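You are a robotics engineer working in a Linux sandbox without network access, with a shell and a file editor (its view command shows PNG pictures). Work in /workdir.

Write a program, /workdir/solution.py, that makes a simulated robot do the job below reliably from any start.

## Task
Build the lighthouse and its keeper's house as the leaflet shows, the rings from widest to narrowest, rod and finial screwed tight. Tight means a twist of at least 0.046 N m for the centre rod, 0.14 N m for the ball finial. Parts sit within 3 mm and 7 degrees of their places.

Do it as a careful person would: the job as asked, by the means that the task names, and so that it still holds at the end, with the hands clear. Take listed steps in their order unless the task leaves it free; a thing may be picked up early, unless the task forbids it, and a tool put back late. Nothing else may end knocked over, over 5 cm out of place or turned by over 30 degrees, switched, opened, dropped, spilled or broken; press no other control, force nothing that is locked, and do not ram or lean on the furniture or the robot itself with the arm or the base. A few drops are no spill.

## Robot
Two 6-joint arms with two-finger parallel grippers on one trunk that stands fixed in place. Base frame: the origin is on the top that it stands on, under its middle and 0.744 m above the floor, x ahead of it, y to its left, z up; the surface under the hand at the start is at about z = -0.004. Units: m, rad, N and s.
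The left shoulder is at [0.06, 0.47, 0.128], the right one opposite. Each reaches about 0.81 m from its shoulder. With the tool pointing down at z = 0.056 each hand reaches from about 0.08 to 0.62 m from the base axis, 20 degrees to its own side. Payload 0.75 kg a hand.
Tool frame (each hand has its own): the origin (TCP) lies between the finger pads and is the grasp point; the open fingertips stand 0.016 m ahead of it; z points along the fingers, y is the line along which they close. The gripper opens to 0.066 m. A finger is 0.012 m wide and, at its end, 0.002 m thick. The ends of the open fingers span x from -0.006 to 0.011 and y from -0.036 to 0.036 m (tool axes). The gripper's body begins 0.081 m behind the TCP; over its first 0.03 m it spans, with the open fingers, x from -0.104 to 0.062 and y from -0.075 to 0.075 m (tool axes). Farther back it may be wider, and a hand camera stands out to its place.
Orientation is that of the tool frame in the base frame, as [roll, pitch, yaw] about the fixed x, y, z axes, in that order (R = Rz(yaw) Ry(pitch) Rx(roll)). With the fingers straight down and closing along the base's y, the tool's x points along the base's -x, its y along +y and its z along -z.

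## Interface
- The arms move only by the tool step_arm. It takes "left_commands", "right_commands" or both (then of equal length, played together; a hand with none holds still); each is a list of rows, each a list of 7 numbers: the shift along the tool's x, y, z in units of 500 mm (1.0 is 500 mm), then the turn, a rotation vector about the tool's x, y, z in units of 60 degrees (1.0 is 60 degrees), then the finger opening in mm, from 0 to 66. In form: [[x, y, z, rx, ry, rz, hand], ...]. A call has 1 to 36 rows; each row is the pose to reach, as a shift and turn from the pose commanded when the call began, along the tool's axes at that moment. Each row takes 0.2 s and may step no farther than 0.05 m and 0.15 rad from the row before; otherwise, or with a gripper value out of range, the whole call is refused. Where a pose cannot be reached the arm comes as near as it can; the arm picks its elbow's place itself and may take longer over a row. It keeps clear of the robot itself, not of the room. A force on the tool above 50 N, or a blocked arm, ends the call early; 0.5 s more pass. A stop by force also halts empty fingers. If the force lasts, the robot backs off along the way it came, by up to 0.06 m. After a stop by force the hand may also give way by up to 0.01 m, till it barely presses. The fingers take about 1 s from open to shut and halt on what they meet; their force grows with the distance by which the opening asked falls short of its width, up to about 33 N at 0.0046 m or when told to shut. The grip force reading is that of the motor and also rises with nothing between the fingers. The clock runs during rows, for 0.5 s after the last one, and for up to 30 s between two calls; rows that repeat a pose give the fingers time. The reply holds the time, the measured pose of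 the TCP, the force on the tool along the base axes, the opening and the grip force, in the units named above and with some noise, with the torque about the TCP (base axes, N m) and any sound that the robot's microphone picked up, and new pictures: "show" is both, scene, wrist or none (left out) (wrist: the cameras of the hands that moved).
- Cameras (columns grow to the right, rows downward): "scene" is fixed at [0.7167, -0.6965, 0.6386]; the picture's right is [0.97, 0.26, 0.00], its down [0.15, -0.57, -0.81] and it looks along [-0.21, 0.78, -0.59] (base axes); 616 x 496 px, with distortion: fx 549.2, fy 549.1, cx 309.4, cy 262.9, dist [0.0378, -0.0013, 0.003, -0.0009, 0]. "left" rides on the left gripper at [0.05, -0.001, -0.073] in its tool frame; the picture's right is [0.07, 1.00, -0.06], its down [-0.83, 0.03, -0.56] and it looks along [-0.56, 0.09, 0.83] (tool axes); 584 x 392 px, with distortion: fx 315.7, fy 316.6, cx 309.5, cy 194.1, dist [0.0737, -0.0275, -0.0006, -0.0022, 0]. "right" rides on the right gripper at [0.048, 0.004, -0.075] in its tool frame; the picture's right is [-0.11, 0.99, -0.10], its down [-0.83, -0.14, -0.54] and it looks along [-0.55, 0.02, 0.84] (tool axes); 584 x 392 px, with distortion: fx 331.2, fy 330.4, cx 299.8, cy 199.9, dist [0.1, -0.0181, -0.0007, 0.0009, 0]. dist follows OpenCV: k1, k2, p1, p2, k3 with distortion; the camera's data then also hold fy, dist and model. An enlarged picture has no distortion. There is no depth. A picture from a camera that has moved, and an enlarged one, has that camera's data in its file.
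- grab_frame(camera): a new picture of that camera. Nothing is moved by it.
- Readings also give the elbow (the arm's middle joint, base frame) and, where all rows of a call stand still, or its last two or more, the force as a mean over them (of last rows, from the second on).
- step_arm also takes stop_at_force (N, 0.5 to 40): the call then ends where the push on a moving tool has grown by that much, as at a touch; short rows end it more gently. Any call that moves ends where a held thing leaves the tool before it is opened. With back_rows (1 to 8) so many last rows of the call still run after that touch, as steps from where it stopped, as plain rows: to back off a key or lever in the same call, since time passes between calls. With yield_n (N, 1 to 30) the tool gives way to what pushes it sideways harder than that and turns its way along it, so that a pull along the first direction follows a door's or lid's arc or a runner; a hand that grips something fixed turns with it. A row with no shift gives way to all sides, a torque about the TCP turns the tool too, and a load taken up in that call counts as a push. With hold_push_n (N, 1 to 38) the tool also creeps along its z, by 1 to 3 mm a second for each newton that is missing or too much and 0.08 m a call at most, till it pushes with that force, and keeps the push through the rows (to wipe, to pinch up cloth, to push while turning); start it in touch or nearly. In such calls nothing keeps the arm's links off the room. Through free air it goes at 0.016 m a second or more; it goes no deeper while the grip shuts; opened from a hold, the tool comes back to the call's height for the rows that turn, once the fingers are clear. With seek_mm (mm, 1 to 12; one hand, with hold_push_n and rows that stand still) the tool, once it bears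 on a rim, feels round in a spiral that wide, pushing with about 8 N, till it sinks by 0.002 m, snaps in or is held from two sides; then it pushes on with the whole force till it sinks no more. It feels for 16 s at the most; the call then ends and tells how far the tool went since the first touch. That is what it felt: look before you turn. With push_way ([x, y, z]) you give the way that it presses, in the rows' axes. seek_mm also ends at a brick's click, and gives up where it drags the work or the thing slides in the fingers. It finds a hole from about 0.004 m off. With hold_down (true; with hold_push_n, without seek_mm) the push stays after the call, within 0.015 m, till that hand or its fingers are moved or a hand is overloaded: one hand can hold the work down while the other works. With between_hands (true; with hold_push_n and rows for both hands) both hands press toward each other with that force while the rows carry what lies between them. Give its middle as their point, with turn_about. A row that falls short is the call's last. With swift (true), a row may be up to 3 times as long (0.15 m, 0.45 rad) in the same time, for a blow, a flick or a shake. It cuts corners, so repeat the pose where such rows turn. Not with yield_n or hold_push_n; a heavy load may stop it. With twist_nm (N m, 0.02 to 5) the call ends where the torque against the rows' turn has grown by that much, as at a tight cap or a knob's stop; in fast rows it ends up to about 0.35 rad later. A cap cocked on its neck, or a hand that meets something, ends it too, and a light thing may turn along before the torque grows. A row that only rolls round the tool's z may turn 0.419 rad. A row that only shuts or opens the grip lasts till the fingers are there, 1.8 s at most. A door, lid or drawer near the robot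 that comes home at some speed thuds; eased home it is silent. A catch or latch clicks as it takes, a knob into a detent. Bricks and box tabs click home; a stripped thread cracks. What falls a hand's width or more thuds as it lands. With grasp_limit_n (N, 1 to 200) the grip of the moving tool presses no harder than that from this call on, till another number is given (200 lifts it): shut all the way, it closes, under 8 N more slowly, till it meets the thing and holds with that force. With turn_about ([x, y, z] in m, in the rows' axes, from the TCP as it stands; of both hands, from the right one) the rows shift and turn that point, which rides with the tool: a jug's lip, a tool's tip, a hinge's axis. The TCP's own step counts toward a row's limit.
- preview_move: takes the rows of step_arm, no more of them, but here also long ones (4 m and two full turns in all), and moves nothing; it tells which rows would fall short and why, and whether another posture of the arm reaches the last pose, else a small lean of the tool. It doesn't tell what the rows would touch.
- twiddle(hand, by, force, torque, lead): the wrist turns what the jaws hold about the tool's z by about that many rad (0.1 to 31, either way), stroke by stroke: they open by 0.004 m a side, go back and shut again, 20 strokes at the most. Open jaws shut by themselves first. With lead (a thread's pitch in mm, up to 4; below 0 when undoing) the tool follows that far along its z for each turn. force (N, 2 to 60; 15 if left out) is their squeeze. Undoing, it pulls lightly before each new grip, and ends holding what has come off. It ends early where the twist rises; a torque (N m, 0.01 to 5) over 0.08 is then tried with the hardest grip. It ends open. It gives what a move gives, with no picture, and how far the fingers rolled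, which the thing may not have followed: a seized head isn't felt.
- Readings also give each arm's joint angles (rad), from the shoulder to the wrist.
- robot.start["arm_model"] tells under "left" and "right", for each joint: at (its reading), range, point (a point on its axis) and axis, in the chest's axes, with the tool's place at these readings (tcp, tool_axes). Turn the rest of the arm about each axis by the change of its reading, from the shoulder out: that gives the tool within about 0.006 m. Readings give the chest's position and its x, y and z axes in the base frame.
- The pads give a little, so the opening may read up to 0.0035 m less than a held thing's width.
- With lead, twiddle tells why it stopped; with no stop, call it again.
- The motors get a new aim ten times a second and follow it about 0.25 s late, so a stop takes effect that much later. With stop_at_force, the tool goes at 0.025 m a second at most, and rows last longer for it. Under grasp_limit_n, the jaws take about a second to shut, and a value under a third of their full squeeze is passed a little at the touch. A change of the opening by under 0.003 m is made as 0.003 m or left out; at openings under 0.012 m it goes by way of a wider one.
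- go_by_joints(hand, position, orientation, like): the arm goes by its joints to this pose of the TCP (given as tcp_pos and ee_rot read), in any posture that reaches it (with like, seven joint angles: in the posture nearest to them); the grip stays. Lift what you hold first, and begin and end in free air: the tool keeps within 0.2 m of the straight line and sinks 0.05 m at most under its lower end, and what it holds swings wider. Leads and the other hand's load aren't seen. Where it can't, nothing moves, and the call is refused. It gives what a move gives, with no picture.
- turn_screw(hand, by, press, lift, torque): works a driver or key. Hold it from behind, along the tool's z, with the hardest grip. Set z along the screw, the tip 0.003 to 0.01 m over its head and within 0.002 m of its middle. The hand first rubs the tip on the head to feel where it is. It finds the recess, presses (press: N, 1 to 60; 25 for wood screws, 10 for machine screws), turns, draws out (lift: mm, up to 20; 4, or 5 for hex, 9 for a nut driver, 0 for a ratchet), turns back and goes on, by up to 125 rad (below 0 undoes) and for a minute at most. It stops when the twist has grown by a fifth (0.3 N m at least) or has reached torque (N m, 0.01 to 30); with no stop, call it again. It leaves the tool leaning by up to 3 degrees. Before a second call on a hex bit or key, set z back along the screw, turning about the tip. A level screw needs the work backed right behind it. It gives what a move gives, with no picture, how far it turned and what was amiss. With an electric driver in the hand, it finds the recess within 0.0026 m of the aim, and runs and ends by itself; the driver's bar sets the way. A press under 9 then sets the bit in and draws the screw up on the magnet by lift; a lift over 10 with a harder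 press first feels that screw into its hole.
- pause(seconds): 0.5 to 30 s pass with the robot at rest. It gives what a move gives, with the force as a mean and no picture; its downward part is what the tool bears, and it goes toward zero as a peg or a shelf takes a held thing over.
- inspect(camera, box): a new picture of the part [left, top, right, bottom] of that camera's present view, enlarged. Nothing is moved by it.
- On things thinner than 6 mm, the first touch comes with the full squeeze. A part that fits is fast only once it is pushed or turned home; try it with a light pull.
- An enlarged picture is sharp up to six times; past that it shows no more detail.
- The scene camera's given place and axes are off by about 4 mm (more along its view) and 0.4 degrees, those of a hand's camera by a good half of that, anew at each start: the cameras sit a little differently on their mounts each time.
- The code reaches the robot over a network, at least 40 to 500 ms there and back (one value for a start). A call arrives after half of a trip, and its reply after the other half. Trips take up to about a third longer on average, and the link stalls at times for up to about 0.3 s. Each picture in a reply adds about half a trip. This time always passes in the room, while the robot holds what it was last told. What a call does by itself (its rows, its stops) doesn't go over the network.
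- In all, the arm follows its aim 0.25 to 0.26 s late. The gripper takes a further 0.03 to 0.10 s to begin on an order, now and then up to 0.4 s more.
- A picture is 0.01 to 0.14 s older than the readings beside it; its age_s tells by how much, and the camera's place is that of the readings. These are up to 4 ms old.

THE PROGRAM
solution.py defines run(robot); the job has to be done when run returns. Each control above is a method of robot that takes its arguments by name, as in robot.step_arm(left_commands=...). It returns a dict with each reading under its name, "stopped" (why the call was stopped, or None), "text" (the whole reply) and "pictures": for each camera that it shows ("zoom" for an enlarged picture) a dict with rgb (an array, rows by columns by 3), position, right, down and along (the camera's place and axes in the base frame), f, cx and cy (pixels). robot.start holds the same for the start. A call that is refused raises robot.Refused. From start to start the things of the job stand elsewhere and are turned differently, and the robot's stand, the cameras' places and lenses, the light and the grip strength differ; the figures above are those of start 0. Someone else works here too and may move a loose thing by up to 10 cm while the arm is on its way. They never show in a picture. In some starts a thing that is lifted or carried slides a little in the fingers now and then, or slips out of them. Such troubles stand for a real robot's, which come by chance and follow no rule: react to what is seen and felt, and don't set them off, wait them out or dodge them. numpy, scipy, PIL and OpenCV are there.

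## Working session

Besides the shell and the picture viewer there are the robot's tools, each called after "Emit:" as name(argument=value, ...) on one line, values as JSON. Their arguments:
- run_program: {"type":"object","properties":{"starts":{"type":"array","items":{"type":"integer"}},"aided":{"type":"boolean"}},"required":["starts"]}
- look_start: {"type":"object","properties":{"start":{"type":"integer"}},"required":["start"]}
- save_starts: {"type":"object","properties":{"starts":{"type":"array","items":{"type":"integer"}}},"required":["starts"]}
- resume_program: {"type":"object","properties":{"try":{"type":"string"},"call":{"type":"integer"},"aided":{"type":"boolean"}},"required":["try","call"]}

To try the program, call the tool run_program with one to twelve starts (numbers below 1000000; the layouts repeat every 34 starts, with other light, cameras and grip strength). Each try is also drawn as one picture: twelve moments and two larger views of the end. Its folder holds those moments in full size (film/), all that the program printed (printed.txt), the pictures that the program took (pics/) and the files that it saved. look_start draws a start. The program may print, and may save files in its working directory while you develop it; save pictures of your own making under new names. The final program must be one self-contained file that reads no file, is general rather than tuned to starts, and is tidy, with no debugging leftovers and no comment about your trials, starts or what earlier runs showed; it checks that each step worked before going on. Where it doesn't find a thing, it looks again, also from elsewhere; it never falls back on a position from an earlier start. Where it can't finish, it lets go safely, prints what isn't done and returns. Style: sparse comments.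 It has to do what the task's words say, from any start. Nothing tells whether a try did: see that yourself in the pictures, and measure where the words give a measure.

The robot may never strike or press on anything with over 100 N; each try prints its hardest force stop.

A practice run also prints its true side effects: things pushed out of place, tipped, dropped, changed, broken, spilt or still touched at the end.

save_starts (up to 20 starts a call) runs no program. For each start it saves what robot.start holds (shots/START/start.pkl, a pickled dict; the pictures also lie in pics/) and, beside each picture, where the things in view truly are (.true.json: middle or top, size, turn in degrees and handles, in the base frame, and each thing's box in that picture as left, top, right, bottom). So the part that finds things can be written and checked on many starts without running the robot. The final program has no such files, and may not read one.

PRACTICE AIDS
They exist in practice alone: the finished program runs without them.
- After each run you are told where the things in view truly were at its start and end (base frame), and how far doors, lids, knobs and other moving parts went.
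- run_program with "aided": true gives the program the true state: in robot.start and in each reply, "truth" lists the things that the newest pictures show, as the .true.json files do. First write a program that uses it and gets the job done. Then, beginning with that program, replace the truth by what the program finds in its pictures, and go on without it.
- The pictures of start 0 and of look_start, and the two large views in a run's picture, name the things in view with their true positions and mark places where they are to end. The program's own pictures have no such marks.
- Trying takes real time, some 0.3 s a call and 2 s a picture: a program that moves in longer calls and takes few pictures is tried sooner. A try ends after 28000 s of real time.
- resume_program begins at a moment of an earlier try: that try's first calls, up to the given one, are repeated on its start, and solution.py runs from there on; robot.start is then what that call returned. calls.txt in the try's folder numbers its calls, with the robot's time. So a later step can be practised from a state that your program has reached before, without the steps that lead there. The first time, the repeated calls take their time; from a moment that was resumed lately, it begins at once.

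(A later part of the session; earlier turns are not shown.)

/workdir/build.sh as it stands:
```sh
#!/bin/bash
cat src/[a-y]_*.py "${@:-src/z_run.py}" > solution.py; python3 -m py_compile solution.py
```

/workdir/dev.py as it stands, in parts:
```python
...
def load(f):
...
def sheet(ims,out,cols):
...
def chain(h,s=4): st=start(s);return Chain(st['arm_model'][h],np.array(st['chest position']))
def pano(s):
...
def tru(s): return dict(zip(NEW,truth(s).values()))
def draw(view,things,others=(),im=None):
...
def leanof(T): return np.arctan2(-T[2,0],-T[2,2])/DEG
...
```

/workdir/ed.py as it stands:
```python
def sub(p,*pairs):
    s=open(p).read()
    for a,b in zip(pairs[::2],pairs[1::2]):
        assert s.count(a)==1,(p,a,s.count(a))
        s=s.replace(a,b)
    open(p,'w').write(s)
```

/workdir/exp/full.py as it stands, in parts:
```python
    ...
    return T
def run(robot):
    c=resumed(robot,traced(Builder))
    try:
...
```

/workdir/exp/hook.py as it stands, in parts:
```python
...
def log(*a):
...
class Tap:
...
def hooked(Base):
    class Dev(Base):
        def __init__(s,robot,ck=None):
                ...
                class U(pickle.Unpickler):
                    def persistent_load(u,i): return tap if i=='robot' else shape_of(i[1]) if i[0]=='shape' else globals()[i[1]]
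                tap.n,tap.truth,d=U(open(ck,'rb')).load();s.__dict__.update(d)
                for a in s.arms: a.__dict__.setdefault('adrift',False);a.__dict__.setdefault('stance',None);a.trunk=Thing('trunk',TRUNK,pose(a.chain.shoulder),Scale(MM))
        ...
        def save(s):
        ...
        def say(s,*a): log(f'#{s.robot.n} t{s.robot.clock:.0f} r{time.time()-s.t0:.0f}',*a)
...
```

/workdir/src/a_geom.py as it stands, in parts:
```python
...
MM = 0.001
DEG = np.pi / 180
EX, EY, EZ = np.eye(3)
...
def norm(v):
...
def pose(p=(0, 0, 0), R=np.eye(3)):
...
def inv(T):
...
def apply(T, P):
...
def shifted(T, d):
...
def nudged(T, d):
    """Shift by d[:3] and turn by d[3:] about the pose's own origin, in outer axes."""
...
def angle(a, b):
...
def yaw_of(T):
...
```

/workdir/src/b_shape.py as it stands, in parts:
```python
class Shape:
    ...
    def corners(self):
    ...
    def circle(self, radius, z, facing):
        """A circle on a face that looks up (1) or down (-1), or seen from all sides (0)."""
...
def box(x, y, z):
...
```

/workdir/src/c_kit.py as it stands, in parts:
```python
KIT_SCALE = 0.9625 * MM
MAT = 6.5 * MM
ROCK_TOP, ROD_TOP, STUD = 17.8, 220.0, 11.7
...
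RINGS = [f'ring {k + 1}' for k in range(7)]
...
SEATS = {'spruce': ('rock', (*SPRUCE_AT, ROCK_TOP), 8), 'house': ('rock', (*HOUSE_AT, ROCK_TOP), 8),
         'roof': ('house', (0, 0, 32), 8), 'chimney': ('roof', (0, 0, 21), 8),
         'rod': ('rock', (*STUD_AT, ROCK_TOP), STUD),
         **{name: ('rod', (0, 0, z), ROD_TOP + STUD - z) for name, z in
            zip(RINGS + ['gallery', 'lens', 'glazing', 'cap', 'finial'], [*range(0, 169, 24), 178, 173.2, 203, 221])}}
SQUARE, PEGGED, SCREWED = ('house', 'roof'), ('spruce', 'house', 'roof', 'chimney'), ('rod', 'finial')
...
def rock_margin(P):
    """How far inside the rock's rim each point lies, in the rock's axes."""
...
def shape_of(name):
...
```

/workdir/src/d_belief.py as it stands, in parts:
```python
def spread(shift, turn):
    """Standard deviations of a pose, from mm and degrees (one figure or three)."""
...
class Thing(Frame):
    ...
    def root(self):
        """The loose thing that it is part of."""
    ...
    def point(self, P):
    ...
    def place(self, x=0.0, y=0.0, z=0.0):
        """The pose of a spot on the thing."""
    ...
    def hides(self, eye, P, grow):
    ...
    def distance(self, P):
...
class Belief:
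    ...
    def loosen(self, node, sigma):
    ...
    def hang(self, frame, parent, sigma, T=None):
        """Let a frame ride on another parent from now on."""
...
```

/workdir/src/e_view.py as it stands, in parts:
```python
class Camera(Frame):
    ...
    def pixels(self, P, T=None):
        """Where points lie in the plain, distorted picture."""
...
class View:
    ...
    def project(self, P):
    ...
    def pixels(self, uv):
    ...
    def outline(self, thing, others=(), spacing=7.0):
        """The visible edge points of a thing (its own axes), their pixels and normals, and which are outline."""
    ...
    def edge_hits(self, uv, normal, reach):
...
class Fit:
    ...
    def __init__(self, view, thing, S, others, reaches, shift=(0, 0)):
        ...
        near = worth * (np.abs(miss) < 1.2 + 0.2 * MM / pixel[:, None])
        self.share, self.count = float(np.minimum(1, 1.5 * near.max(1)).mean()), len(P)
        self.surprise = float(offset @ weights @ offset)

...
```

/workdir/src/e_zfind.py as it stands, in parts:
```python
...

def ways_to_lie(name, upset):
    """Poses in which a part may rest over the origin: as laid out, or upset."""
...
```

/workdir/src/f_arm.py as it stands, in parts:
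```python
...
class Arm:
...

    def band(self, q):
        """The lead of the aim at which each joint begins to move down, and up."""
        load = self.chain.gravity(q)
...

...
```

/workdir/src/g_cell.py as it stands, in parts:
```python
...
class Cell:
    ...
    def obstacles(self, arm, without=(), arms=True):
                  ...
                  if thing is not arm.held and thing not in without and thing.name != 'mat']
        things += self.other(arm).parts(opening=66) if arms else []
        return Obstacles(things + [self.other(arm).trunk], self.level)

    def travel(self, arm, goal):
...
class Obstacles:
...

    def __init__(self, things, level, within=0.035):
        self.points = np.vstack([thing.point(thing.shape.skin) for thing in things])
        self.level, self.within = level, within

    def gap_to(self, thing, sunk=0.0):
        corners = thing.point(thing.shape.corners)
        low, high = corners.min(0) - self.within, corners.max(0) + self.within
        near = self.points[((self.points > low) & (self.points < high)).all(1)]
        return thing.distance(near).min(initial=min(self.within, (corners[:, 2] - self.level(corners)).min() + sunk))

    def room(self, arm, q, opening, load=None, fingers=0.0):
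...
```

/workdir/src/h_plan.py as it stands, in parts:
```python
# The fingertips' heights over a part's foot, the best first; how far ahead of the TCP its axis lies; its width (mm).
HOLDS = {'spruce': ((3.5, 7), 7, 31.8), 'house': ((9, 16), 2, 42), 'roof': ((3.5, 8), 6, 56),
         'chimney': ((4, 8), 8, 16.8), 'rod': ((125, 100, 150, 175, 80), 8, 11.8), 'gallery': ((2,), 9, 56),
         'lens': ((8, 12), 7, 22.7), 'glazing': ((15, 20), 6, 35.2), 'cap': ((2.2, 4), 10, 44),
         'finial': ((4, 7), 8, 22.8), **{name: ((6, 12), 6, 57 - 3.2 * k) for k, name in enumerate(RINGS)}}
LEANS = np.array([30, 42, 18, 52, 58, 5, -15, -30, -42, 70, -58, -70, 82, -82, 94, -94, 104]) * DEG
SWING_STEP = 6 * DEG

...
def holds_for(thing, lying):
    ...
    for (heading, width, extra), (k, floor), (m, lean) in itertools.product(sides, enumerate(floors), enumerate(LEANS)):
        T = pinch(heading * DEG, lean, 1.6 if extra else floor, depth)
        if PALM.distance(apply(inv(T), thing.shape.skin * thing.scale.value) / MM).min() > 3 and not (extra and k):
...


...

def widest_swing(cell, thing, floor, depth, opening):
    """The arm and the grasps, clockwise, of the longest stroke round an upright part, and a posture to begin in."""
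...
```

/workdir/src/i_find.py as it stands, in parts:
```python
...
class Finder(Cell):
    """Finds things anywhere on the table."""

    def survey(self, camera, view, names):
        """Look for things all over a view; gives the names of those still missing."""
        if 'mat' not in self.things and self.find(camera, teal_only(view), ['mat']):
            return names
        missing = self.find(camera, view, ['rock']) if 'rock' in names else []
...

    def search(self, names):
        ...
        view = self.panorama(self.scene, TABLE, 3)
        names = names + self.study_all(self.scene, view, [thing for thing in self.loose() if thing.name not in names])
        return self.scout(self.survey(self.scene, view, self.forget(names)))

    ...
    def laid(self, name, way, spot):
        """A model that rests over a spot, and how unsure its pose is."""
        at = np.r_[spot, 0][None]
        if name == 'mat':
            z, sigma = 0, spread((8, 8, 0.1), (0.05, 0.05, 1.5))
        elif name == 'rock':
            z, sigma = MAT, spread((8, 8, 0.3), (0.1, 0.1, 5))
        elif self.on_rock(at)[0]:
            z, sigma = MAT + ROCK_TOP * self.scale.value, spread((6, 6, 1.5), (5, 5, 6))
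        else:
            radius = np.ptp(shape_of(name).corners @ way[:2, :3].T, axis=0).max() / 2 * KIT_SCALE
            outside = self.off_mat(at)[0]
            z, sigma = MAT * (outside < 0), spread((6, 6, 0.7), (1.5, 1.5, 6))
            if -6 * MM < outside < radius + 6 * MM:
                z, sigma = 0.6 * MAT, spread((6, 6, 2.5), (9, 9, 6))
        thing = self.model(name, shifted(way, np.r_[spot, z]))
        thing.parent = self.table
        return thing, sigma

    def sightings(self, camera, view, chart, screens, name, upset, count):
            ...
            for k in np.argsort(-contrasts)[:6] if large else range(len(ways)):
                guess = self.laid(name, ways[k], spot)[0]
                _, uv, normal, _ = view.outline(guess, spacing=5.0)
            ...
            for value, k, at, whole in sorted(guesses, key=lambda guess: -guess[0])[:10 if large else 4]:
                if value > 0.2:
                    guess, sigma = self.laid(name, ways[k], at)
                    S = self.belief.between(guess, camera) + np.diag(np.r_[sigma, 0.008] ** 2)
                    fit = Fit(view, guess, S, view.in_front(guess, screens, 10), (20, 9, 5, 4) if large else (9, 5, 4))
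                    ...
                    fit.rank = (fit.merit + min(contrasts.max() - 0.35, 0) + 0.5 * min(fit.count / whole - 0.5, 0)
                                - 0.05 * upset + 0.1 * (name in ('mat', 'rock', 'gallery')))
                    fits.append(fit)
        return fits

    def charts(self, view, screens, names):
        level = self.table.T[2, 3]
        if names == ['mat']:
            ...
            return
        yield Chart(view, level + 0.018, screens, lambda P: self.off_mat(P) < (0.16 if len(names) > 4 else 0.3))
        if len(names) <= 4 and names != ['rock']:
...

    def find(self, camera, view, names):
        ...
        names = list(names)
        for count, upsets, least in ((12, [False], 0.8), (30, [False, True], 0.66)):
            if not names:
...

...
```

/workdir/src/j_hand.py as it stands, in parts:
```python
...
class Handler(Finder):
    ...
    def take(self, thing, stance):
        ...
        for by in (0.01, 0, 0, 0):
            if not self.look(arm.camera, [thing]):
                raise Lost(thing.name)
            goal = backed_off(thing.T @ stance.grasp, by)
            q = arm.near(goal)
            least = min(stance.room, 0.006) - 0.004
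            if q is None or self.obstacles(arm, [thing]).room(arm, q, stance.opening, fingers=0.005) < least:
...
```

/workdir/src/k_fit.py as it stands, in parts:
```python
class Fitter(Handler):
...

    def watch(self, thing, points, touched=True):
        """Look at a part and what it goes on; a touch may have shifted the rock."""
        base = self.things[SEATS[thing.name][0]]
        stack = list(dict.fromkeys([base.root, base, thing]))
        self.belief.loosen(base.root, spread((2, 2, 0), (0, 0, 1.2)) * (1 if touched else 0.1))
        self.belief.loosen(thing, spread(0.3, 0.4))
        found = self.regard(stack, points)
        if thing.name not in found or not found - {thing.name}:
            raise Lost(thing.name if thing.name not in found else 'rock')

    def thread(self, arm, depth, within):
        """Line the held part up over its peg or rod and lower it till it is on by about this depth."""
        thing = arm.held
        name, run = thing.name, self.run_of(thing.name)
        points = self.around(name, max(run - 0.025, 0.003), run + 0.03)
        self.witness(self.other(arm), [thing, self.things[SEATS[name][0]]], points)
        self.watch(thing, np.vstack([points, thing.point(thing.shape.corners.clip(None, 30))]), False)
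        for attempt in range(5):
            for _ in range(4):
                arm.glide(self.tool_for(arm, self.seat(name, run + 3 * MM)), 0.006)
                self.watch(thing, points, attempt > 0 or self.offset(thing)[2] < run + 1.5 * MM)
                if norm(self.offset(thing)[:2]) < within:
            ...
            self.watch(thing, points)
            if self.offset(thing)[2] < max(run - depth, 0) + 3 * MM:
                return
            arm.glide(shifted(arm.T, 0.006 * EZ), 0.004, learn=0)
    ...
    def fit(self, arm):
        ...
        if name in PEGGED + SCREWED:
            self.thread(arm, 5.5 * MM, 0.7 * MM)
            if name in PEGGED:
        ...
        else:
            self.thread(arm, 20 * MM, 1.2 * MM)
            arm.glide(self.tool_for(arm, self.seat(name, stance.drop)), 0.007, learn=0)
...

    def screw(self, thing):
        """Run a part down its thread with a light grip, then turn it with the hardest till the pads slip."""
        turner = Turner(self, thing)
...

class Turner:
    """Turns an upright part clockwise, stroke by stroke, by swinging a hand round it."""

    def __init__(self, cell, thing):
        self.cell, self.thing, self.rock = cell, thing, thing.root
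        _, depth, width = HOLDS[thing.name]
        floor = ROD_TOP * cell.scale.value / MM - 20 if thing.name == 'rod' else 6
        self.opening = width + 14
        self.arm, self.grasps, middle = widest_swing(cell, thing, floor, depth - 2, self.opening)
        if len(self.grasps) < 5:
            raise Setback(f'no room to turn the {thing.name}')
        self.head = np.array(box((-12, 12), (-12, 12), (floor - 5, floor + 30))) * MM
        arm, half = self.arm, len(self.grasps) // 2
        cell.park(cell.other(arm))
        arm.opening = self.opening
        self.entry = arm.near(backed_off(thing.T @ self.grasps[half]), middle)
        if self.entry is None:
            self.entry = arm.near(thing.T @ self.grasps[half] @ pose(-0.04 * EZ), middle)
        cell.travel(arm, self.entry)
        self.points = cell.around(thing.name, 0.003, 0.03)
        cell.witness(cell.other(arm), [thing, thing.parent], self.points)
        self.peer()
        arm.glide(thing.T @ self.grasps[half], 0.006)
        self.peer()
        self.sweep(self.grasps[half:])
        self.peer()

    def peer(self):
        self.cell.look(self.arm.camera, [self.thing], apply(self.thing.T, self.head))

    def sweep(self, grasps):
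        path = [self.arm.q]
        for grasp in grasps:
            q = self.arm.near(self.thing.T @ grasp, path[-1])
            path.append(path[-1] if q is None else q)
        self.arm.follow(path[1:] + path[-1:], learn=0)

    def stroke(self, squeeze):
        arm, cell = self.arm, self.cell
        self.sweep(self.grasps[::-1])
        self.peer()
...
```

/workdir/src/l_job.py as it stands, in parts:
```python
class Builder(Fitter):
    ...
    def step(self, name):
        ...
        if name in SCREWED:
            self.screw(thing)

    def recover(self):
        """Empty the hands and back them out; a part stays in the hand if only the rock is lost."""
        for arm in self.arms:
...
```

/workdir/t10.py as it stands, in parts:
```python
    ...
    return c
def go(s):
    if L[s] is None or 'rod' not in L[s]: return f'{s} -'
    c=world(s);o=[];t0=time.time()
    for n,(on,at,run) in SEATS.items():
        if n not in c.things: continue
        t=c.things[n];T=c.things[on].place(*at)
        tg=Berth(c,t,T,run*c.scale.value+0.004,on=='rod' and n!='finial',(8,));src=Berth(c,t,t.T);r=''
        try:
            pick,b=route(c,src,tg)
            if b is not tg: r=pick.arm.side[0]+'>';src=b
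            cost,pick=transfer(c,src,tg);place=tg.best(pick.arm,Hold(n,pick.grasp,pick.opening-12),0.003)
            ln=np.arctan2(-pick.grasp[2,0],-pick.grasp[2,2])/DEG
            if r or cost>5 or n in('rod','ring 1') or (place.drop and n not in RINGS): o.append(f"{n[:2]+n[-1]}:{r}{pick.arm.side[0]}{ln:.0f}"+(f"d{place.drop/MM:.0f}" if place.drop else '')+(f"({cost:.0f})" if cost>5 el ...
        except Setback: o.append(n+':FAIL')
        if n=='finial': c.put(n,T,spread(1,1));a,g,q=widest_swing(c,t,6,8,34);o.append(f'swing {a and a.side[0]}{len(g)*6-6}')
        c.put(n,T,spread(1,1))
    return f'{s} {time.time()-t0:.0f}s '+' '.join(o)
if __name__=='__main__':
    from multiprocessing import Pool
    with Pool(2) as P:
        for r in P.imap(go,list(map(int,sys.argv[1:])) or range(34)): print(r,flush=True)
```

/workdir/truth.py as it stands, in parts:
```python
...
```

```bash
cd /workdir && cat > /tmp/e4.py <<'E'
from ed import sub
s=open('src/h_plan.py').read()
s=s[:s.index('def widest_swing')]+'''def swings(cell, arm, thing, floor, depth, opening):
    """The stretches along which a hand can swing clockwise round an upright part."""
    obstacles, stretches = cell.obstacles(arm, [thing], arms=False), []
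    for lean in np.arange(0, 85, 10) * DEG:
        runs, longest = [], []
        for heading in np.arange(4 * np.pi, 0, -SWING_STEP):
            grasp = pinch(heading, lean, floor, depth)
            stops = [SimpleNamespace(grasp=grasp, q=q, lean=lean, parts=arm.parts(q, opening))
                     for q in arm.postures(thing.T @ grasp) if arm.room(q) > 0.15 and abs(q[4]) > 0.35
                     and obstacles.room(arm, q, opening, fingers=0.014) > 0.014]
            runs = [next((run for run in runs if norm(stop.q - run[-1].q) < 0.8), []) + [stop] for stop in stops]
            longest = max([longest] + runs, key=len)
        stretches.append(longest)
    return stretches


def braces(cell, arm, things, points):
    """The best stances in which a hand presses on the rock with its fingertips and leaves some points in sight."""
    rock, stances = cell.things['rock'], []
    spots = np.array(box(range(-95, 111, 20), range(-45, 46, 18), [ROCK_TOP]))
    for spot in spots[rock_margin(spots) > 12]:
        berth = Berth(cell, rock, rock.place(*spot), spares=(14,))
        for stance in (berth.best(arm, Hold('rock', pinch(0, lean * DEG, 0, 16), 0)) for lean in (20, 38, 52)):
            if stance and stance.room > 0.012:
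                q = stance.path[0]
                blocks = np.any([part.hides(cell.scene.T[:3, 3], points, 5) for part in arm.parts(q, 14)], 0).mean()
                stance.cost += 3 * blocks - cell.sight(arm.camera, points, things, arm.true_pose(q) @ arm.camera.value)
                stance.cost -= 8 * min(norm((apply(arm.true_pose(q), -0.12 * EZ) - points.mean(0))[:2]), 0.2)
                stances.append(stance)
    return sorted(stances, key=lambda stance: stance.cost)[:24:2]


def widest_swing(cell, thing, floor, depth, opening, points):
    """The arm that turns a part, the stops of its stroke, and how the other hand holds the rock, if it can."""
    options = []
    for arm in cell.arms:
        stretches, other = swings(cell, arm, thing, floor, depth, opening), cell.other(arm)
        options += [(-4.0, arm, stops, None) for stops in stretches]
        for brace in braces(cell, other, [thing, thing.root], points):
            near = Obstacles(other.parts(brace.path[0], brace.opening), lambda P: -1.0, 0.05)
            for stops in stretches:
                runs = itertools.groupby(stops, lambda stop: min(map(near.gap_to, stop.parts)) > 0.045)
                options += [(-brace.cost, arm, list(run), brace) for clear, run in runs if clear]
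    options = [(worth + 3 * np.log(len(stops) - 3) - 0.3 * stops[0].lean, arm, stops, brace)
               for worth, arm, stops, brace in options if len(stops) > 5]
    if not options:
        raise Setback(f'no room to turn the {thing.name}')
    return max(options, key=lambda option: option[0])[1:]
'''
open('src/h_plan.py','w').write(s)
sub('src/h_plan.py',"""HOLDS = {'spruce': ((3.5, 7), 7, 31.8), 'house': ((9, 16), 2, 42), 'roof': ((3.5, 8), 6, 56),
         'chimney': ((4, 8), 8, 16.8), 'rod': ((125, 100, 150, 175, 80), 8, 11.8), 'gallery': ((2,), 9, 56),
         'lens': ((8, 12), 7, 22.7), 'glazing': ((15, 20), 6, 35.2), 'cap': ((2.2, 4), 10, 44),
         'finial': ((4, 7), 8, 22.8), **{name: ((6, 12), 6, 57 - 3.2 * k) for k, name in enumerate(RINGS)}}
LEANS = np.array([30, 42, 18, 52, 58, 5, -15, -30, -42, 70, -58, -70, 82, -82, 94, -94, 104]) * DEG
""","""HOLDS = {'spruce': ((3.5, 7), 7, 31.8), 'house': ((9, 16), 2, 42), 'roof': ((3.5, 8), 6, 56),
         'chimney': ((4, 8), 8, 16.8), 'rod': ((125, 100, 150, 175, 80), 8, 11.8), 'gallery': ((2,), 9, 56),
         'lens': ((7, 12), 7, 22.7), 'glazing': ((15, 20), 6, 35.2), 'cap': ((2.2, 4), 10, 44),
         'finial': ((3, 7), 9, 22.8), **{name: ((6, 12), 6, 57 - 3.2 * k) for k, name in enumerate(RINGS)}}
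LEANS = np.array([30, 42, 18, 52, 58, 5, -15, -30, -42, 62, 66, 72, -58, -70, 82, -82, 94, -94, 104]) * DEG
""",
"T = pinch(heading * DEG, lean, 1.6 if extra else floor, depth)","T = pinch(heading * DEG, lean, 1.6 if extra else floor, min(depth + 4, 11) if lean > 1.05 and k else depth)")
sub('src/g_cell.py',"""        self.level, self.within = level, within
""","""        self.margins = np.concatenate([np.full(len(thing.shape.skin), 0.012 * (thing in wary)) for thing in things])
        self.level, self.within = level, within
""","def __init__(self, things, level, within=0.035):","def __init__(self, things, level, within=0.035, wary=()):",
"""        low, high = corners.min(0) - self.within, corners.max(0) + self.within
        near = self.points[((self.points > low) & (self.points < high)).all(1)]
        return thing.distance(near).min(initial=min(self.within, (corners[:, 2] - self.level(corners)).min() + sunk))
""","""        near = ((self.points > corners.min(0) - self.within) & (self.points < corners.max(0) + self.within)).all(1)
        height = (corners[:, 2] - self.level(corners)).min() + sunk
        return (thing.distance(self.points[near]) - self.margins[near]).min(initial=min(self.within, height))
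""",
"""        things += self.other(arm).parts(opening=66) if arms else []
        return Obstacles(things + [self.other(arm).trunk], self.level)
""","""        parts = self.other(arm).parts(opening=66) if arms else []
        return Obstacles(things + parts + [self.other(arm).trunk], self.level, wary=parts)
""")
s=open('src/k_fit.py').read()
s=s[:s.index('class Turner')]+'''class Turner:
    """Turns an upright part clockwise, stroke by stroke: one hand swings round it, the other holds the rock down."""

    def __init__(self, cell, thing):
        self.cell, self.thing = cell, thing
        _, depth, width = HOLDS[thing.name]
        floor = ROD_TOP * cell.scale.value / MM - 22 if thing.name == 'rod' else 3
        self.opening, self.points = width + 14, cell.around(thing.name, 0.003, 0.03)
        self.arm, stops, self.brace = widest_swing(cell, thing, floor, depth - 2, self.opening, self.points)
        self.grasps, self.half = [stop.grasp for stop in stops], len(stops) // 2
        self.head = np.array(box((-12, 12), (-12, 12), (floor - 5, floor + 30))) * MM
        arm, tool = self.arm, thing.T @ self.grasps[self.half]
        entries = [arm.near(T, stops[self.half].q) for by in (0.025, 0.015)
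                   for T in (backed_off(tool, by), tool @ pose(-1.6 * by * EZ), shifted(tool, 1.6 * by * EZ))]
        self.entry = next((q for q in entries if q is not None), stops[self.half].q - (0, 0.08, 0, 0, 0, 0))
        cell.park(arm)
        if self.brace:
            cell.hold_rock(self.brace)
        else:
            cell.park(cell.other(arm))
        arm.opening = self.opening
        cell.travel(arm, self.entry)
        self.peer()
        arm.glide(thing.T @ self.grasps[self.half], 0.006)
        self.peer()
        self.sweep(self.grasps[self.half:])
        self.peer()

    def peer(self):
        if not self.cell.look(self.arm.camera, [self.thing], apply(self.thing.T, self.head)):
            self.cell.watch(self.thing, self.points)

    def sweep(self, grasps, sink=0.0):
        path = [self.arm.q]
        for grasp in grasps:
            path.append(self.arm.near(shifted(self.thing.T @ grasp, -sink * EZ), path[-1]))
            if path[-1] is None:
                raise Setback(f'the {self.thing.name} has moved out of reach')
        self.arm.follow(path[1:] + path[-1:] * 2, learn=0)

    def stroke(self, squeeze):
        arm, cell, rock = self.arm, self.cell, self.thing.root
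        self.sweep(self.grasps[::-1])
        self.peer()
        self.sweep(self.grasps[:2])
        arm.grip(0.0, squeeze)
        if arm.empty:
            raise Lost(self.thing.name)
        before = rock.T
        self.sweep(self.grasps[2:], 1.2 * MM)
        arm.grip(self.opening)
        cell.watch(self.thing, self.points)
        return (len(self.grasps) - 2) * SWING_STEP + min(yaw_of(inv(before) @ rock.T), 0)

    def leave(self):
        self.sweep(self.grasps[:self.half - 1:-1])
        self.arm.follow(list(np.linspace(self.arm.q, self.entry, 6)[1:]))
        if self.brace:
            self.brace.arm.glide(self.brace.arm.true_pose(self.brace.path[-1]), 0.006, learn=0)
'''
open('src/k_fit.py','w').write(s)
sub('src/k_fit.py',"""        base = self.things[SEATS[thing.name][0]]
        stack = list(dict.fromkeys([base.root, base, thing]))
        self.belief.loosen(base.root, spread((2, 2, 0), (0, 0, 1.2)) * (1 if touched else 0.1))
        self.belief.loosen(thing, spread(0.3, 0.4))
        found = self.regard(stack, points)
""","""        rock = self.things['rock']
        self.belief.loosen(rock, spread((2, 2, 0), (0, 0, 1.2)) * (1 if touched else 0.1))
        self.belief.loosen(thing, spread(0.3, 0.4))
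        found = self.regard(self.company(thing, points), points)
""",
"""    def watch(self, thing, points, touched=True):
""","""    def company(self, thing, points):
        \"\"\"A part, the rock, and what is built near some points.\"\"\"
        return [other for other in self.things.values() if other is thing or other.name == 'rock'
                or other.root.name == 'rock' and other.distance(points).min() < 0.03]

    def watch(self, thing, points, touched=True):
""",
"""    def thread(self, arm, depth, within):
        \"\"\"Line the held part up over its peg or rod and lower it till it is on by about this depth.\"\"\"
""","""    def thread(self, arm, depth, enough, within):
        \"\"\"Line the held part up over its peg or rod, lower it by a depth, and see that it went on by enough.\"\"\"
""",
"[thing, self.things[SEATS[name][0]]], points)","self.company(thing, points), points)",
"""            for _ in range(4):
                arm.glide(self.tool_for(arm, self.seat(name, run + 3 * MM)), 0.006)
""","""            lead = np.zeros(3)
            for k in range(5):
                goal = self.tool_for(arm, self.seat(name, run + 3 * MM))
                arm.glide(shifted(goal, lead), 0.006)
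                lead += 0.35 * (k > 0) * (goal - arm.T)[:3, 3].clip(-2 * MM, 2 * MM)
""",
"""            if self.offset(thing)[2] < max(run - depth, 0) + 3 * MM:
""","""            if self.engaged(thing, enough):
""",
"self.thread(arm, 5.5 * MM, 0.7 * MM)","self.thread(arm, 5.5 * MM, 2.5 * MM, 0.7 * MM)",
"self.thread(arm, 20 * MM, 1.2 * MM)","self.thread(arm, 23 * MM, 15 * MM, (2 if name == 'glazing' else 1.2) * MM)",
"""    def screw(self, thing):
""","""    def hold_rock(self, brace):
        arm, rock = brace.arm, self.things['rock']
        tool, arm.opening = inv(rock.T) @ brace.site @ brace.grasp, brace.opening
        self.travel(arm, brace.path[-1])
        for height in (0.006, -0.001):
            self.look(arm.camera, [thing for thing in self.things.values() if thing.root is rock])
            arm.glide(shifted(rock.T @ tool, height * EZ), 0.004, learn=0)
        arm.bear_down(12)
        if (rock.T @ tool - arm.T)[2, 3] > 7 * MM:
            raise Setback('the hand slid off the rock')

    def screw(self, thing):
""")
sub('src/f_arm.py',"""    def band(self, q):
""","""    def bear_down(self, force):
        \"\"\"Press down till the next move.\"\"\"
        rest, push = self.aim, self.lean_on(force)
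        self.send([rest + share * push for share in (0.2, 0.4, 0.6, 0.8, 1)])

    def band(self, q):
""")
sub('src/i_find.py',"""        names = names + self.study_all(self.scene, view, [thing for thing in self.loose() if thing.name not in names])
""","""        built = [thing for thing in self.things.values() if thing.name in names and thing.root.name == 'rock']
        there = [thing.name for thing in built if self.study(self.scene, view, thing)]
        names = [name for name in names if name not in there]
        names += self.study_all(self.scene, view, [thing for thing in self.loose() if thing.name not in names + there])
""")
s=open('t10.py').read()
a=s.index('def go(s)');b=s.index("if __name__")
s=s[:a]+'''def go(s):
    seed=s//100;s%=100
    if L[s] is None or 'rod' not in L[s]: return f'{s} -'
    c=world(s);o=[];t0=time.time();c.__class__=Builder
    if seed:
        g=np.random.default_rng(seed*100+s);lf=c.things['leaflet'];lf.value=nudged(lf.value,spread((12,12,0),(0,0,3))*g.normal(size=6))
        c.table.value=nudged(c.table.value,spread((12,12,5),(0,0,1))*g.normal(size=6))
    for n,(on,at,run) in SEATS.items():
        if n not in c.things: continue
        t=c.things[n];tg=c.berth(t);T=tg.T;src=Berth(c,t,t.T);r='';c1=0
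        try:
            pick,b=route(c,src,tg)
            if b is not tg: r=pick.arm.side[0]+'>'+'R'*int(c.on_rock(b.T[None,:3,3])[0]);c1=transfer(c,src,b)[0];src=b
            cost,pick=transfer(c,src,tg)
            if max(cost,c1)>6 or 'R' in r: o.append(f"{n[:2]+n[-1]}:{r}{pick.arm.side[0]}{leanof(pick.grasp):.0f}({c1:.0f},{cost:.0f})")
        except Setback: o.append(n+':FAIL')
        c.put(n,T,spread(1,1),c.things[on])
        if n in SCREWED:
            P=c.around(n,0.003,0.03)
            a,g,br=widest_swing(c,t,3 if n=='finial' else 190,6,HOLDS[n][2]+14,P)
            o.append(f'[{a.side[0]}{len(g)*6-12} L{g[0].lean/DEG:.0f}'+(f' b{br.cost:.1f} s{c.sight(br.arm.camera,P,[t,t.root],br.arm.true_pose(br.path[0])@br.arm.camera.value):.1f}]' if br else ' NOBRACE]'))
    return f'{seed*100+s} {time.time()-t0:.0f}s '+' '.join(o)
'''+s[b:]
open('t10.py','w').write(s)
E
./py /tmp/e4.py && ./build.sh exp/hook.py exp/full.py && python3 lint.py && OMP_NUM_THREADS=1 timeout 550 ./py t10.py 0 1 2 3 4 5
```

```text
attr? min 660
attr? max 660
unused: ['persistent_id', 'persistent_load']
long: [803, 1184, 1473, 1483, 1848, 2051, 2053, 2057, 2065, 2076, 2078, 2094]
0 91s [l312 L0 b-1.4 s0.9] [l312 L0 b-0.9 s0.0]
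1 61s [l126 L50 b-1.2 s0.3] [l120 L50 b-0.9 s0.0]
2 55s [r120 L50 b-1.5 s1.0] [l114 L60 b-1.0 s0.0]
3 83s [l312 L0 b-1.6 s1.0] cap:r58(0,6) [l312 L0 b-0.6 s0.0]
4 58s [r114 L50 b-1.3 s1.0] [l108 L50 b-0.9 s0.0]
5 65s [l132 L50 b-1.2 s0.3] [l120 L50 b-0.9 s0.0]
```

```bash
cd /workdir && cat > /tmp/e5.py <<'E'
from ed import sub
sub('src/l_job.py',"""            self.screw(thing)
""","""            self.screw(thing)
        self.belief.hang(thing, thing.parent, spread((0.7, 0.7, 0.4) if name == 'glazing' else 0.3, 0.2),
                         self.seat(name) @ pose(self.offset(thing) * (1, 1, 0) * (name == 'glazing')))
""")
E
./py /tmp/e5.py; cat > /tmp/a.py <<'E'
from dev import *
import types
ALL=RINGS+['house','roof','chimney','spruce','rod','gallery','lens','glazing','cap','finial']
class F(Finder):
    def sightings(s,*a):
        f=super().sightings(*a);s.all+=[(a[5],x) for x in f];return f
s=104;v,d=pano(s);c=F(types.SimpleNamespace(start=d['start']));c.all=[]
for a in c.arms: a.q=c.parked(a);a.move(0)
print(c.survey(c.scene,v,['rock']+ALL));tr=tru(s)['ring 4'];print(tr)
fs=sorted([f for f in c.all if f[1].thing.name=='ring 4'],key=lambda f:-f[1].rank)
ims=[]
for u,f in fs[:3]+[f for f in fs if norm(f[1].thing.T[:2,3]-tr['centre'][:2])<0.03][:5]:
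    print(u,'%.2f sh%.2f su%.1f n%d'%(f.rank,f.share,f.surprise,f.count),f.thing.T[:3,3],angle(f.thing.T[:3,2],EZ)/DEG)
    im=draw(v,[f.thing]);u=v.project(f.thing.T[:3,3]).astype(int);ims.append(cv2.resize(np.pad(im,((90,90),(90,90),(0,0)))[u[1]:u[1]+160,u[0]+10:u[0]+170],None,fx=1.5,fy=1.5))
sheet(ims,'v/a.png',4)
E
./py /tmp/a.py
```

```text
[]
{'name': 'tower ring', 'centre': [0.613, 0.021, 0.016], 'size': [0.045, 0.045, 0.022], 'yaw': 165.0, 'tilt': 0, 'foot_top_z': [0.005, 0.027], 'box': [313, 364, 345, 399]}
True 0.78 sh0.84 su1.4 n51 [0.69 0.05 0.01] 90.04828158842133
True 0.78 sh0.86 su4.4 n41 [0.73 0.51 0.01] 89.56282678844869
True 0.78 sh0.88 su0.4 n24 [0.73 0.5  0.01] 90.01120825400393
False 0.70 sh0.72 su3.0 n58 [ 0.61  0.03 -0.  ] 13.843874012104942
False 0.69 sh0.71 su2.5 n58 [ 0.61  0.03 -0.  ] 12.78968859259451
True 0.63 sh0.68 su0.5 n60 [0.61 0.01 0.02] 95.79940474059305
True 0.58 sh0.66 su3.3 n58 [0.61 0.02 0.02] 177.67830018690069
True 0.54 sh0.60 su0.6 n62 [0.61 0.03 0.02] 88.00563781954612
```

View /workdir/v/a.png

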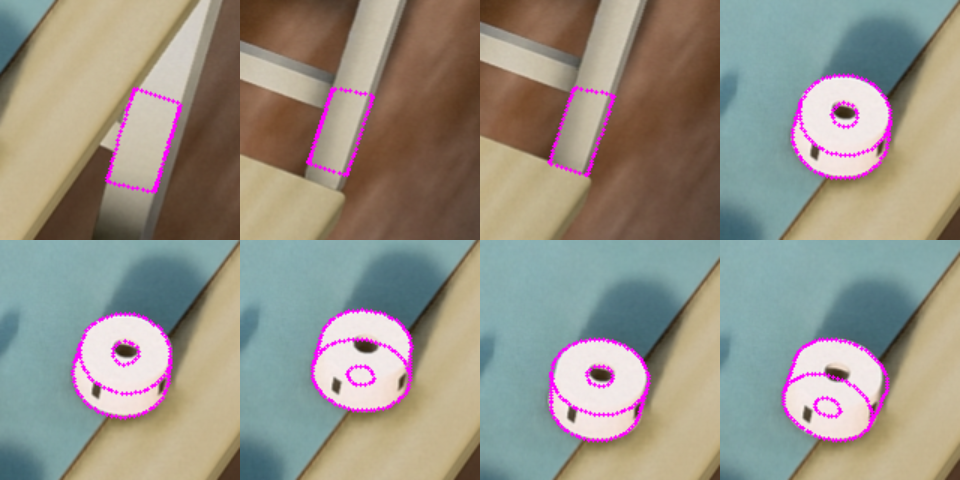

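```bash
cd /workdir && cat > /tmp/e6.py <<'E'
from ed import sub
sub('src/i_find.py',"""        \"\"\"A model that rests over a spot, and how unsure its pose is.\"\"\"
        at = np.r_[spot, 0][None]
        if name == 'mat':
            z, sigma = 0, spread((8, 8, 0.1), (0.05, 0.05, 1.5))
        elif name == 'rock':
            z, sigma = MAT, spread((8, 8, 0.3), (0.1, 0.1, 5))
        elif self.on_rock(at)[0]:
            z, sigma = MAT + ROCK_TOP * self.scale.value, spread((6, 6, 1.5), (5, 5, 6))
        else:
            radius = np.ptp(shape_of(name).corners @ way[:2, :3].T, axis=0).max() / 2 * KIT_SCALE
            outside = self.off_mat(at)[0]
            z, sigma = MAT * (outside < 0), spread((6, 6, 0.7), (1.5, 1.5, 6))
            if -6 * MM < outside < radius + 6 * MM:
                z, sigma = 0.6 * MAT, spread((6, 6, 2.5), (9, 9, 6))
        thing = self.model(name, shifted(way, np.r_[spot, z]))
        thing.parent = self.table
        return thing, sigma
""","""        \"\"\"Models that rest over a spot, flat or tipped on the mat's edge, and how unsure their poses are.\"\"\"
        at = np.r_[spot, 0][None]
        if name == 'mat':
            rests = [(0, spread((8, 8, 0.1), (0.05, 0.05, 1.5)))]
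        elif name == 'rock':
            rests = [(MAT, spread((8, 8, 0.3), (0.1, 0.1, 5)))]
        elif self.on_rock(at)[0]:
            rests = [(MAT + ROCK_TOP * self.scale.value, spread((6, 6, 1.5), (5, 5, 6)))]
        else:
            radius = np.ptp(shape_of(name).corners @ way[:2, :3].T, axis=0).max() / 2 * KIT_SCALE
            outside = self.off_mat(at)[0]
            rests = [(MAT * (outside < radius / 2), spread((6, 6, 0.7), (1.5, 1.5, 6)))]
            rests += [(0.6 * MAT, spread((6, 6, 2.5), (9, 9, 6)))] if -6 * MM < outside < radius + 6 * MM else []
        return [(Thing(name, shape_of(name), shifted(way, np.r_[spot, z]), self.scale, self.table), sigma)
                for z, sigma in rests]
""",
"guess = self.laid(name, ways[k], spot)[0]","guess = self.laid(name, ways[k], spot)[0][0]",
"""                if value > 0.2:
                    guess, sigma = self.laid(name, ways[k], at)
""","""                for guess, sigma in self.laid(name, ways[k], at) if value > 0.2 else []:
""",
"""                                - 0.05 * upset + 0.1 * (name in ('mat', 'rock', 'gallery')))
""","""                                + 0.1 * (name in ('mat', 'rock', 'gallery')) - self.suspicion(fit.thing, upset))
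""",
"""    def charts(self, view, screens, names):
""","""    def suspicion(self, thing, upset):
        \"\"\"Parts that were never handled are seldom upset, and a sighting may have proved false before.\"\"\"
        false = sum(name == thing.name and norm((T - thing.T)[:3, 3]) < 0.025 and T[:3, 2] @ thing.T[:3, 2] > 0.7
                    for name, T in self.mistaken)
        return 0.12 * false + upset * (0.02 if thing.name in self.handled | {'chimney', 'finial'} else 0.13)

    def near_mat(self, P, within):
        reach = np.min([np.linalg.norm(P - arm.chain.shoulder, axis=1) for arm in self.arms], axis=0)
        return (self.off_mat(P) < within) & (reach < 0.83)

    def charts(self, view, screens, names):
""",
"lambda P: self.off_mat(P) < (0.16 if len(names) > 4 else 0.3))","lambda P: self.near_mat(P, 0.16 if len(names) > 4 else 0.3))",
"""    \"\"\"Finds things anywhere on the table.\"\"\"
""","""    \"\"\"Finds things anywhere on the table.\"\"\"

    def __init__(self, robot):
        super().__init__(robot)
        self.handled, self.mistaken = set(), []
""",
"((12, [False], 0.8), (30, [False, True], 0.66))","((12, [False], 0.8), (30, [False, True], 0.64))")
sub('src/e_view.py',"""        self.share, self.count = float(np.minimum(1, 1.5 * near.max(1)).mean()), len(P)
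""","""        glare = ~rim & (view.pixels(uv).min(1) > 215)
        self.share, self.count = float(np.average(np.minimum(1, 1.5 * near.max(1)), weights=1 - 0.7 * glare)), len(P)
""")
sub('src/j_hand.py',"""            if not self.look(arm.camera, [thing]):
                raise Lost(thing.name)
            goal""","""            if not self.look(arm.camera, [thing]):
                self.mistaken += [(thing.name, thing.T)] if by else []
                raise Lost(thing.name)
            self.handled.add(thing.name)
            goal""")
sub('exp/hook.py',"tap.n,tap.truth,d=U(open(ck,'rb')).load();","tap.n,tap.truth,d=U(open(ck,'rb')).load();s.handled=set();s.mistaken=[];")
E
./py /tmp/e6.py; export OMP_NUM_THREADS=1; (timeout 560 ./py t7.py 102 103 104 105 106 107 68 69 72 > /tmp/o1 & timeout 560 ./py t7.py 108 109 110 111 112 113 76 77 80 90 > /tmp/o2; wait); cat /tmp/o1 /tmp/o2 | grep -v '^  rock' | cut -c1-110
```

```text
102 missing [] t 15.2 scale 1.018
  spruce   0.96 su 0.2 n 57 | spruce 0.87 n30 su1.6 [ -0. -14.  -3.] tilt 1
  gallery  0.82 su 0.2 n127 | glazing 0.71 n69 su1.8 [ -2. -19.  -8.] tilt 0
103 missing [] t 15.4 scale 1.004
  rod      0.97 su 0.4 n131 | rod 0.89 n136 su0.8  tilt 90
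  gallery  0.89 su 1.2 n150 | glazing 0.54 n85 su0.4 [-1. -8. -4.] tilt 0
104 missing [] t 13.4 scale 1.012
  rod      0.91 su 0.7 n118 | rod 0.88 n115 su0.8  tilt 89
  gallery  0.84 su 0.0 n137 | cap 0.49 n59 su2.2 [-5.  4. -8.] tilt 0
105 missing [] t 12.5 scale 1.002
  rod      0.94 su 0.2 n109 | rod 0.87 n118 su1.8  tilt 90
  gallery  0.89 su 1.2 n132 | glazing 0.52 n72 su0.9 [ 5.  4. -5.] tilt 1
  roof     0.83 su 1.7 n 90 | roof 0.36 n79 su6.4 [ 6. 12.  3.] tilt 1
  cap      0.80 su 0.3 n 50 | glazing 0.41 n60 su0.3 [ 6. 15.  6.] tilt 1
106 missing [] t 12.7 scale 0.993
  rod      0.94 su 0.2 n130 | rod 0.90 n121 su0.3  tilt 89
  gallery  0.87 su 4.4 n184 | gallery 0.41 n143 su0.7 [ -2. -10.  -0.] tilt 1
107 missing [] t 12.6 scale 1.013
  rod      0.99 su 0.5 n121 | rod 0.89 n124 su0.8  tilt 90
  gallery  0.82 su 1.9 n137 | cap 0.45 n59 su2.7 [ -6. -12.  -6.] tilt 2
68 missing [] t 12.5 scale 1.015
  gallery  0.87 su 0.2 n126 | glazing 0.60 n73 su0.4 [ -5. -16.  -7.] tilt 2
69 missing [] t 15.8 scale 1.008
  rod      0.98 su 0.4 n113 | rod 0.89 n116 su0.7  tilt 91
  gallery  0.87 su 0.6 n136 | cap 0.50 n58 su0.3 [15.  3. -4.] tilt 1
  roof     0.78 su 3.2 n 92 [16.  4.  2.] tilt 5
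72 missing [] t 12.3 scale 0.992
  rod      0.95 su 0.2 n130 | rod 0.90 n121 su0.4  tilt 89
  gallery  0.87 su 4.1 n185 | gallery 0.47 n142 su0.6 [ 5. -4.  0.] tilt 1
108 missing [] t 17.1 scale 1.004
  rod      0.97 su 0.8 n117 | rod 0.89 n119 su0.7  tilt 90
  lens     0.89 su 0.2 n 33 | finial 0.84 n21 su0.3 [-1.  8.  0.] tilt 1
  gallery  0.82 su 0.2 n128 | cap 0.47 n58 su2.9 [-7.  9. -4.] tilt 1
109 missing [] t 17.8 scale 1.000
  rod      0.99 su 0.2 n101 | rod 0.90 n112 su0.7  tilt 90
  gallery  0.77 su 1.1 n125 [ 5. -2. -5.] tilt 1
110 missing [] t 14.5 scale 1.009
  gallery  0.84 su 1.5 n136 | glazing 0.46 n76 su3.3 [ 3. -7. -6.] tilt 2
111 missing [] t 29.4 scale 0.996
  mat      0.99 su 2.4 n302 | mat 0.97 n302 su4.8  tilt 0
  rod      0.97 su 0.2 n118 | rod 0.91 n111 su0.3  tilt 90
  house    0.78 su 1.9 n118 | house 0.12 n108 su1.9 [ -0. -17.   3.] tilt 1
112 missing [] t 11.8 scale 0.996
  rod      0.89 su 0.8 n115 | rod 0.89 n113 su0.5  tilt 89
  finial   0.89 su 0.3 n 19 | finial 0.88 n17 su0.2  tilt 0
  lens     0.86 su 0.5 n 30 | finial 0.88 n17 su0.2 [14. -5. -2.] tilt 1
113 missing [] t 13.0 scale 1.001
  rod      0.97 su 0.3 n116 | rod 0.89 n111 su0.6  tilt 89
76 missing [] t 20.7 scale 1.010
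  rod      0.98 su 0.4 n123 | rod 0.91 n128 su1.1  tilt 90
  gallery  0.88 su 0.1 n136 | glazing 0.51 n76 su4.4 [ 6.  2. -6.] tilt 0
  finial   0.87 su 0.5 n 23 | finial 0.82 n24 su0.7  tilt 3
  roof     0.77 su 0.8 n 79 [ 5.  2. -3.] tilt 0
77 missing [] t 16.5 scale 0.992
  rod      1.00 su 0.6 n119 | rod 0.90 n122 su1.0  tilt 91
  finial   0.85 su 3.7 n 16 | finial 0.75 n20 su0.3  tilt 16
  gallery  0.83 su 0.7 n136 | glazing 0.50 n80 su1.9 [10. 21. -2.] tilt 1
  glazing  0.79 su 1.3 n 88 [13. 15.  5.] tilt 10
80 missing [] t 21.4 scale 1.006
  rod      1.00 su 0.2 n125 | rod 0.90 n128 su0.4  tilt 90
  gallery  0.84 su 0.4 n136 | cap 0.46 n61 su2.5 [-1. -5. -5.] tilt 1
90 missing [] t 12.9 scale 1.008
  rod      0.95 su 0.5 n136 | rod 0.90 n133 su0.7  tilt 89
  finial   0.90 su 0.3 n 21 | finial 0.84 n19 su0.1  tilt 0
  gallery  0.89 su 1.4 n160 | glazing 0.52 n92 su0.6 [-6. -8. -8.] tilt 1
  chimney  0.77 su 1.0 n 35 [ -3. -16.   2.] tilt 87
```

```bash
cd /workdir && cat > /tmp/a.py <<'E'
from dev import *
import types
class F(Finder):
    def sightings(s,*a):
        f=super().sightings(*a);s.all+=f;return f
for s in (112,104,106,111,76,90,105):
    v,d=pano(s);c=F(types.SimpleNamespace(start=d['start']));c.all=[]
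    for a in c.arms: a.q=c.parked(a);a.move(0)
    c.survey(c.scene,v,['rock','rod'])
    r=c.things['rod'];fs=[f for f in c.all if f.thing.name=='rod']
    print(s,'dir on mat',c.things['mat'].T[:3,:3].T@r.T[:3,2],'same %.2f'%max(f.rank for f in fs if f.thing.T[:3,2]@r.T[:3,2]>0),'rev %.2f'%max([f.rank for f in fs if f.thing.T[:3,2]@r.T[:3,2]<0],default=0))
E
./py /tmp/a.py
```

```text
112 dir on mat [ 0.01 -1.    0.02] same 0.89 rev 0.89
104 dir on mat [ 0.   -1.    0.01] same 0.91 rev 0.88
106 dir on mat [ 0.   -1.    0.01] same 0.94 rev 0.90
111 dir on mat [ 0.   -1.    0.01] same 0.97 rev 0.91
76 dir on mat [-0. -1. -0.] same 0.98 rev 0.91
90 dir on mat [ 0.01 -1.    0.01] same 0.95 rev 0.90
105 dir on mat [-0.   -1.   -0.01] same 0.94 rev 0.87
```

```bash
cd /workdir && cat > /tmp/a.py <<'E'
from dev import *
import types
class F(Finder):
    def sightings(s,*a):
        f=super().sightings(*a);s.all+=f;return f
ims=[]
for s in (112,104):
    v,d=pano(s);c=F(types.SimpleNamespace(start=d['start']));c.all=[]
    for a in c.arms: a.q=c.parked(a);a.move(0)
    c.survey(c.scene,v,['rock','rod'])
    r=c.things['rod'];fs=[f for f in c.all if f.thing.name=='rod']
    for sg in (1,-1):
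        f=max([f for f in fs if sg*f.thing.T[:3,2]@r.T[:3,2]>0],key=lambda f:f.rank);im=cv2.resize(v.rgb,None,fx=3,fy=3,interpolation=2)
        for u in v.outline(f.thing,(),3)[1]: cv2.circle(im,(int(u[0]*3),int(u[1]*3)),1,(255,0,255),-1)
        for z in (0,225):
            u=(v.project(r.point((0,0,z)))*3).astype(int);ims.append(im[u[1]-90:u[1]+90,u[0]-90:u[0]+90])
sheet(ims,'v/a.png',4)
E
./py /tmp/a.py
```

```text
(no output)
```

View /workdir/v/a.png

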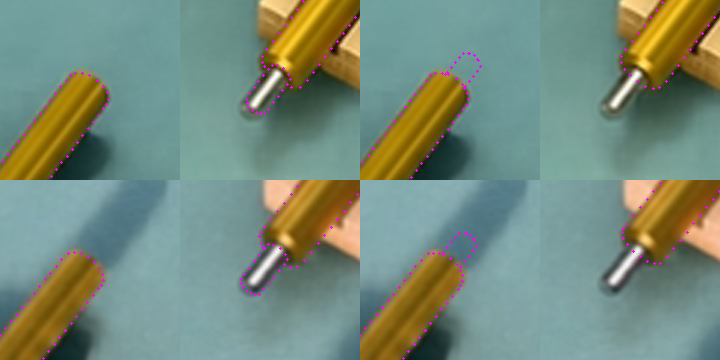

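```bash
cd /workdir && cat > /tmp/e7.py <<'E'
from ed import sub
sub('src/i_find.py',"""                    fits.append(fit)
""","""                    fit.rank += 0.15 * stud_seen(view, fit.thing) if name == 'rod' else 0
                    fits.append(fit)
""")
sub('src/e_zfind.py',"""def ways_to_lie""",'''def stud_seen(view, rod):
    """How plain the edges are where the rod's stud should be; this tells its ends apart."""
    P, uv, normal, _ = view.outline(rod, spacing=3.0)
    stud = P[:, 2] > ROD_TOP + 3
    return float(view.edge_hits(uv[stud], normal[stud], 1)[1].max(1).mean()) if stud.any() else 0.0


def ways_to_lie''')
E
./py /tmp/e7.py; cat > /tmp/a.py <<'E'
from dev import *
import types
class F(Finder):
    def sightings(s,*a):
        f=super().sightings(*a);s.all+=f;return f
for s in (112,104,106,111,76,90,105):
    v,d=pano(s);c=F(types.SimpleNamespace(start=d['start']));c.all=[]
    for a in c.arms: a.q=c.parked(a);a.move(0)
    c.survey(c.scene,v,['rock','rod'])
    r=c.things['rod'];fs=[f for f in c.all if f.thing.name=='rod']
    print(s,'dir on mat',c.things['mat'].T[:3,:3].T@r.T[:3,2],'same %.2f'%max(f.rank for f in fs if f.thing.T[:3,2]@r.T[:3,2]>0),'rev %.2f'%max([f.rank for f in fs if f.thing.T[:3,2]@r.T[:3,2]<0],default=0))
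E
./py /tmp/a.py; cat > /tmp/e8.py <<'E'
from ed import sub
sub('exp/full.py',"""def run(robot):
""","""class Turner(Turner):
    def __init__(s,c,t):
        super().__init__(c,t);c.save();c.say('TURNER',s.arm.side,len(s.grasps)*6,'lean %.0f'%(angle(s.grasps[0][:3,2],-EZ)/DEG),'brace',s.brace and s.brace.arm.force)
    def sweep(s,g,*a):
        super().sweep(g,*a);r=s.cell.robot.last;A=s.arm
        if len(g)>2: s.tz=r[A.side+'_ft_torque'][2]
    def stroke(s,sq):
        t=super().stroke(sq);s.cell.say('stroke',sq,'tz %.2f'%s.tz);return t
def run(robot):
""")
E
./py /tmp/e8.py; ./build.sh exp/hook.py exp/full.py && python3 lint.py
```

```text
112 dir on mat [ 0.01 -1.    0.02] same 1.04 rev 1.01
104 dir on mat [ 0.   -1.    0.01] same 1.05 rev 1.00
106 dir on mat [ 0.   -1.    0.01] same 1.07 rev 1.03
111 dir on mat [ 0.   -1.    0.01] same 1.11 rev 1.05
76 dir on mat [-0. -1. -0.] same 1.12 rev 0.99
90 dir on mat [ 0.01 -1.    0.01] same 1.10 rev 0.90
105 dir on mat [-0.   -1.   -0.01] same 1.07 rev 0.99
attr? min 660
attr? max 660
unused: ['persistent_id', 'persistent_load']
long: [804, 1192, 1485, 1495, 1870, 2075, 2077, 2081, 2089, 2100, 2102, 2118]
```

```bash
cd /workdir && cat > /tmp/e7.py <<'E'
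from ed import sub
sub('src/e_zfind.py','''    """How plain the edges are where the rod's stud should be; this tells its ends apart."""
    P, uv, normal, _ = view.outline(rod, spacing=3.0)
    stud = P[:, 2] > ROD_TOP + 3
    return float(view.edge_hits(uv[stud], normal[stud], 1)[1].max(1).mean()) if stud.any() else 0.0
''','''    """How plainly there are edges, but no brass, where the rod's stud should be; this tells its ends apart."""
    P, uv, normal, _ = view.outline(rod, spacing=3.0)
    stud = P[:, 2] > ROD_TOP + 3
    heights = np.add.outer([0, ROD_TOP], np.arange(5, 10))
    r, g, b = view.pixels(view.project(rod.point(heights[..., None] * EZ))).mean(1).T
    foot, head = (np.minimum(r, g) - b) / (g + 20)
    return float(view.edge_hits(uv[stud], normal[stud], 1)[1].max(1).mean()) if stud.any() and head < 0.6 * foot else 0
''')
E
./py /tmp/e7.py; ./py /tmp/a.py;  ./build.sh exp/hook.py exp/full.py
```

```text
112 dir on mat [ 0.01 -1.    0.02] same 1.04 rev 0.91
104 dir on mat [ 0.   -1.    0.01] same 1.05 rev 0.95
106 dir on mat [ 0.   -1.    0.01] same 1.07 rev 0.93
111 dir on mat [ 0.   -1.    0.01] same 1.11 rev 0.94
76 dir on mat [-0. -1. -0.] same 1.12 rev 0.95
90 dir on mat [ 0.01 -1.    0.01] same 1.10 rev 0.90
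105 dir on mat [-0.   -1.   -0.01] same 1.07 rev 0.99
```

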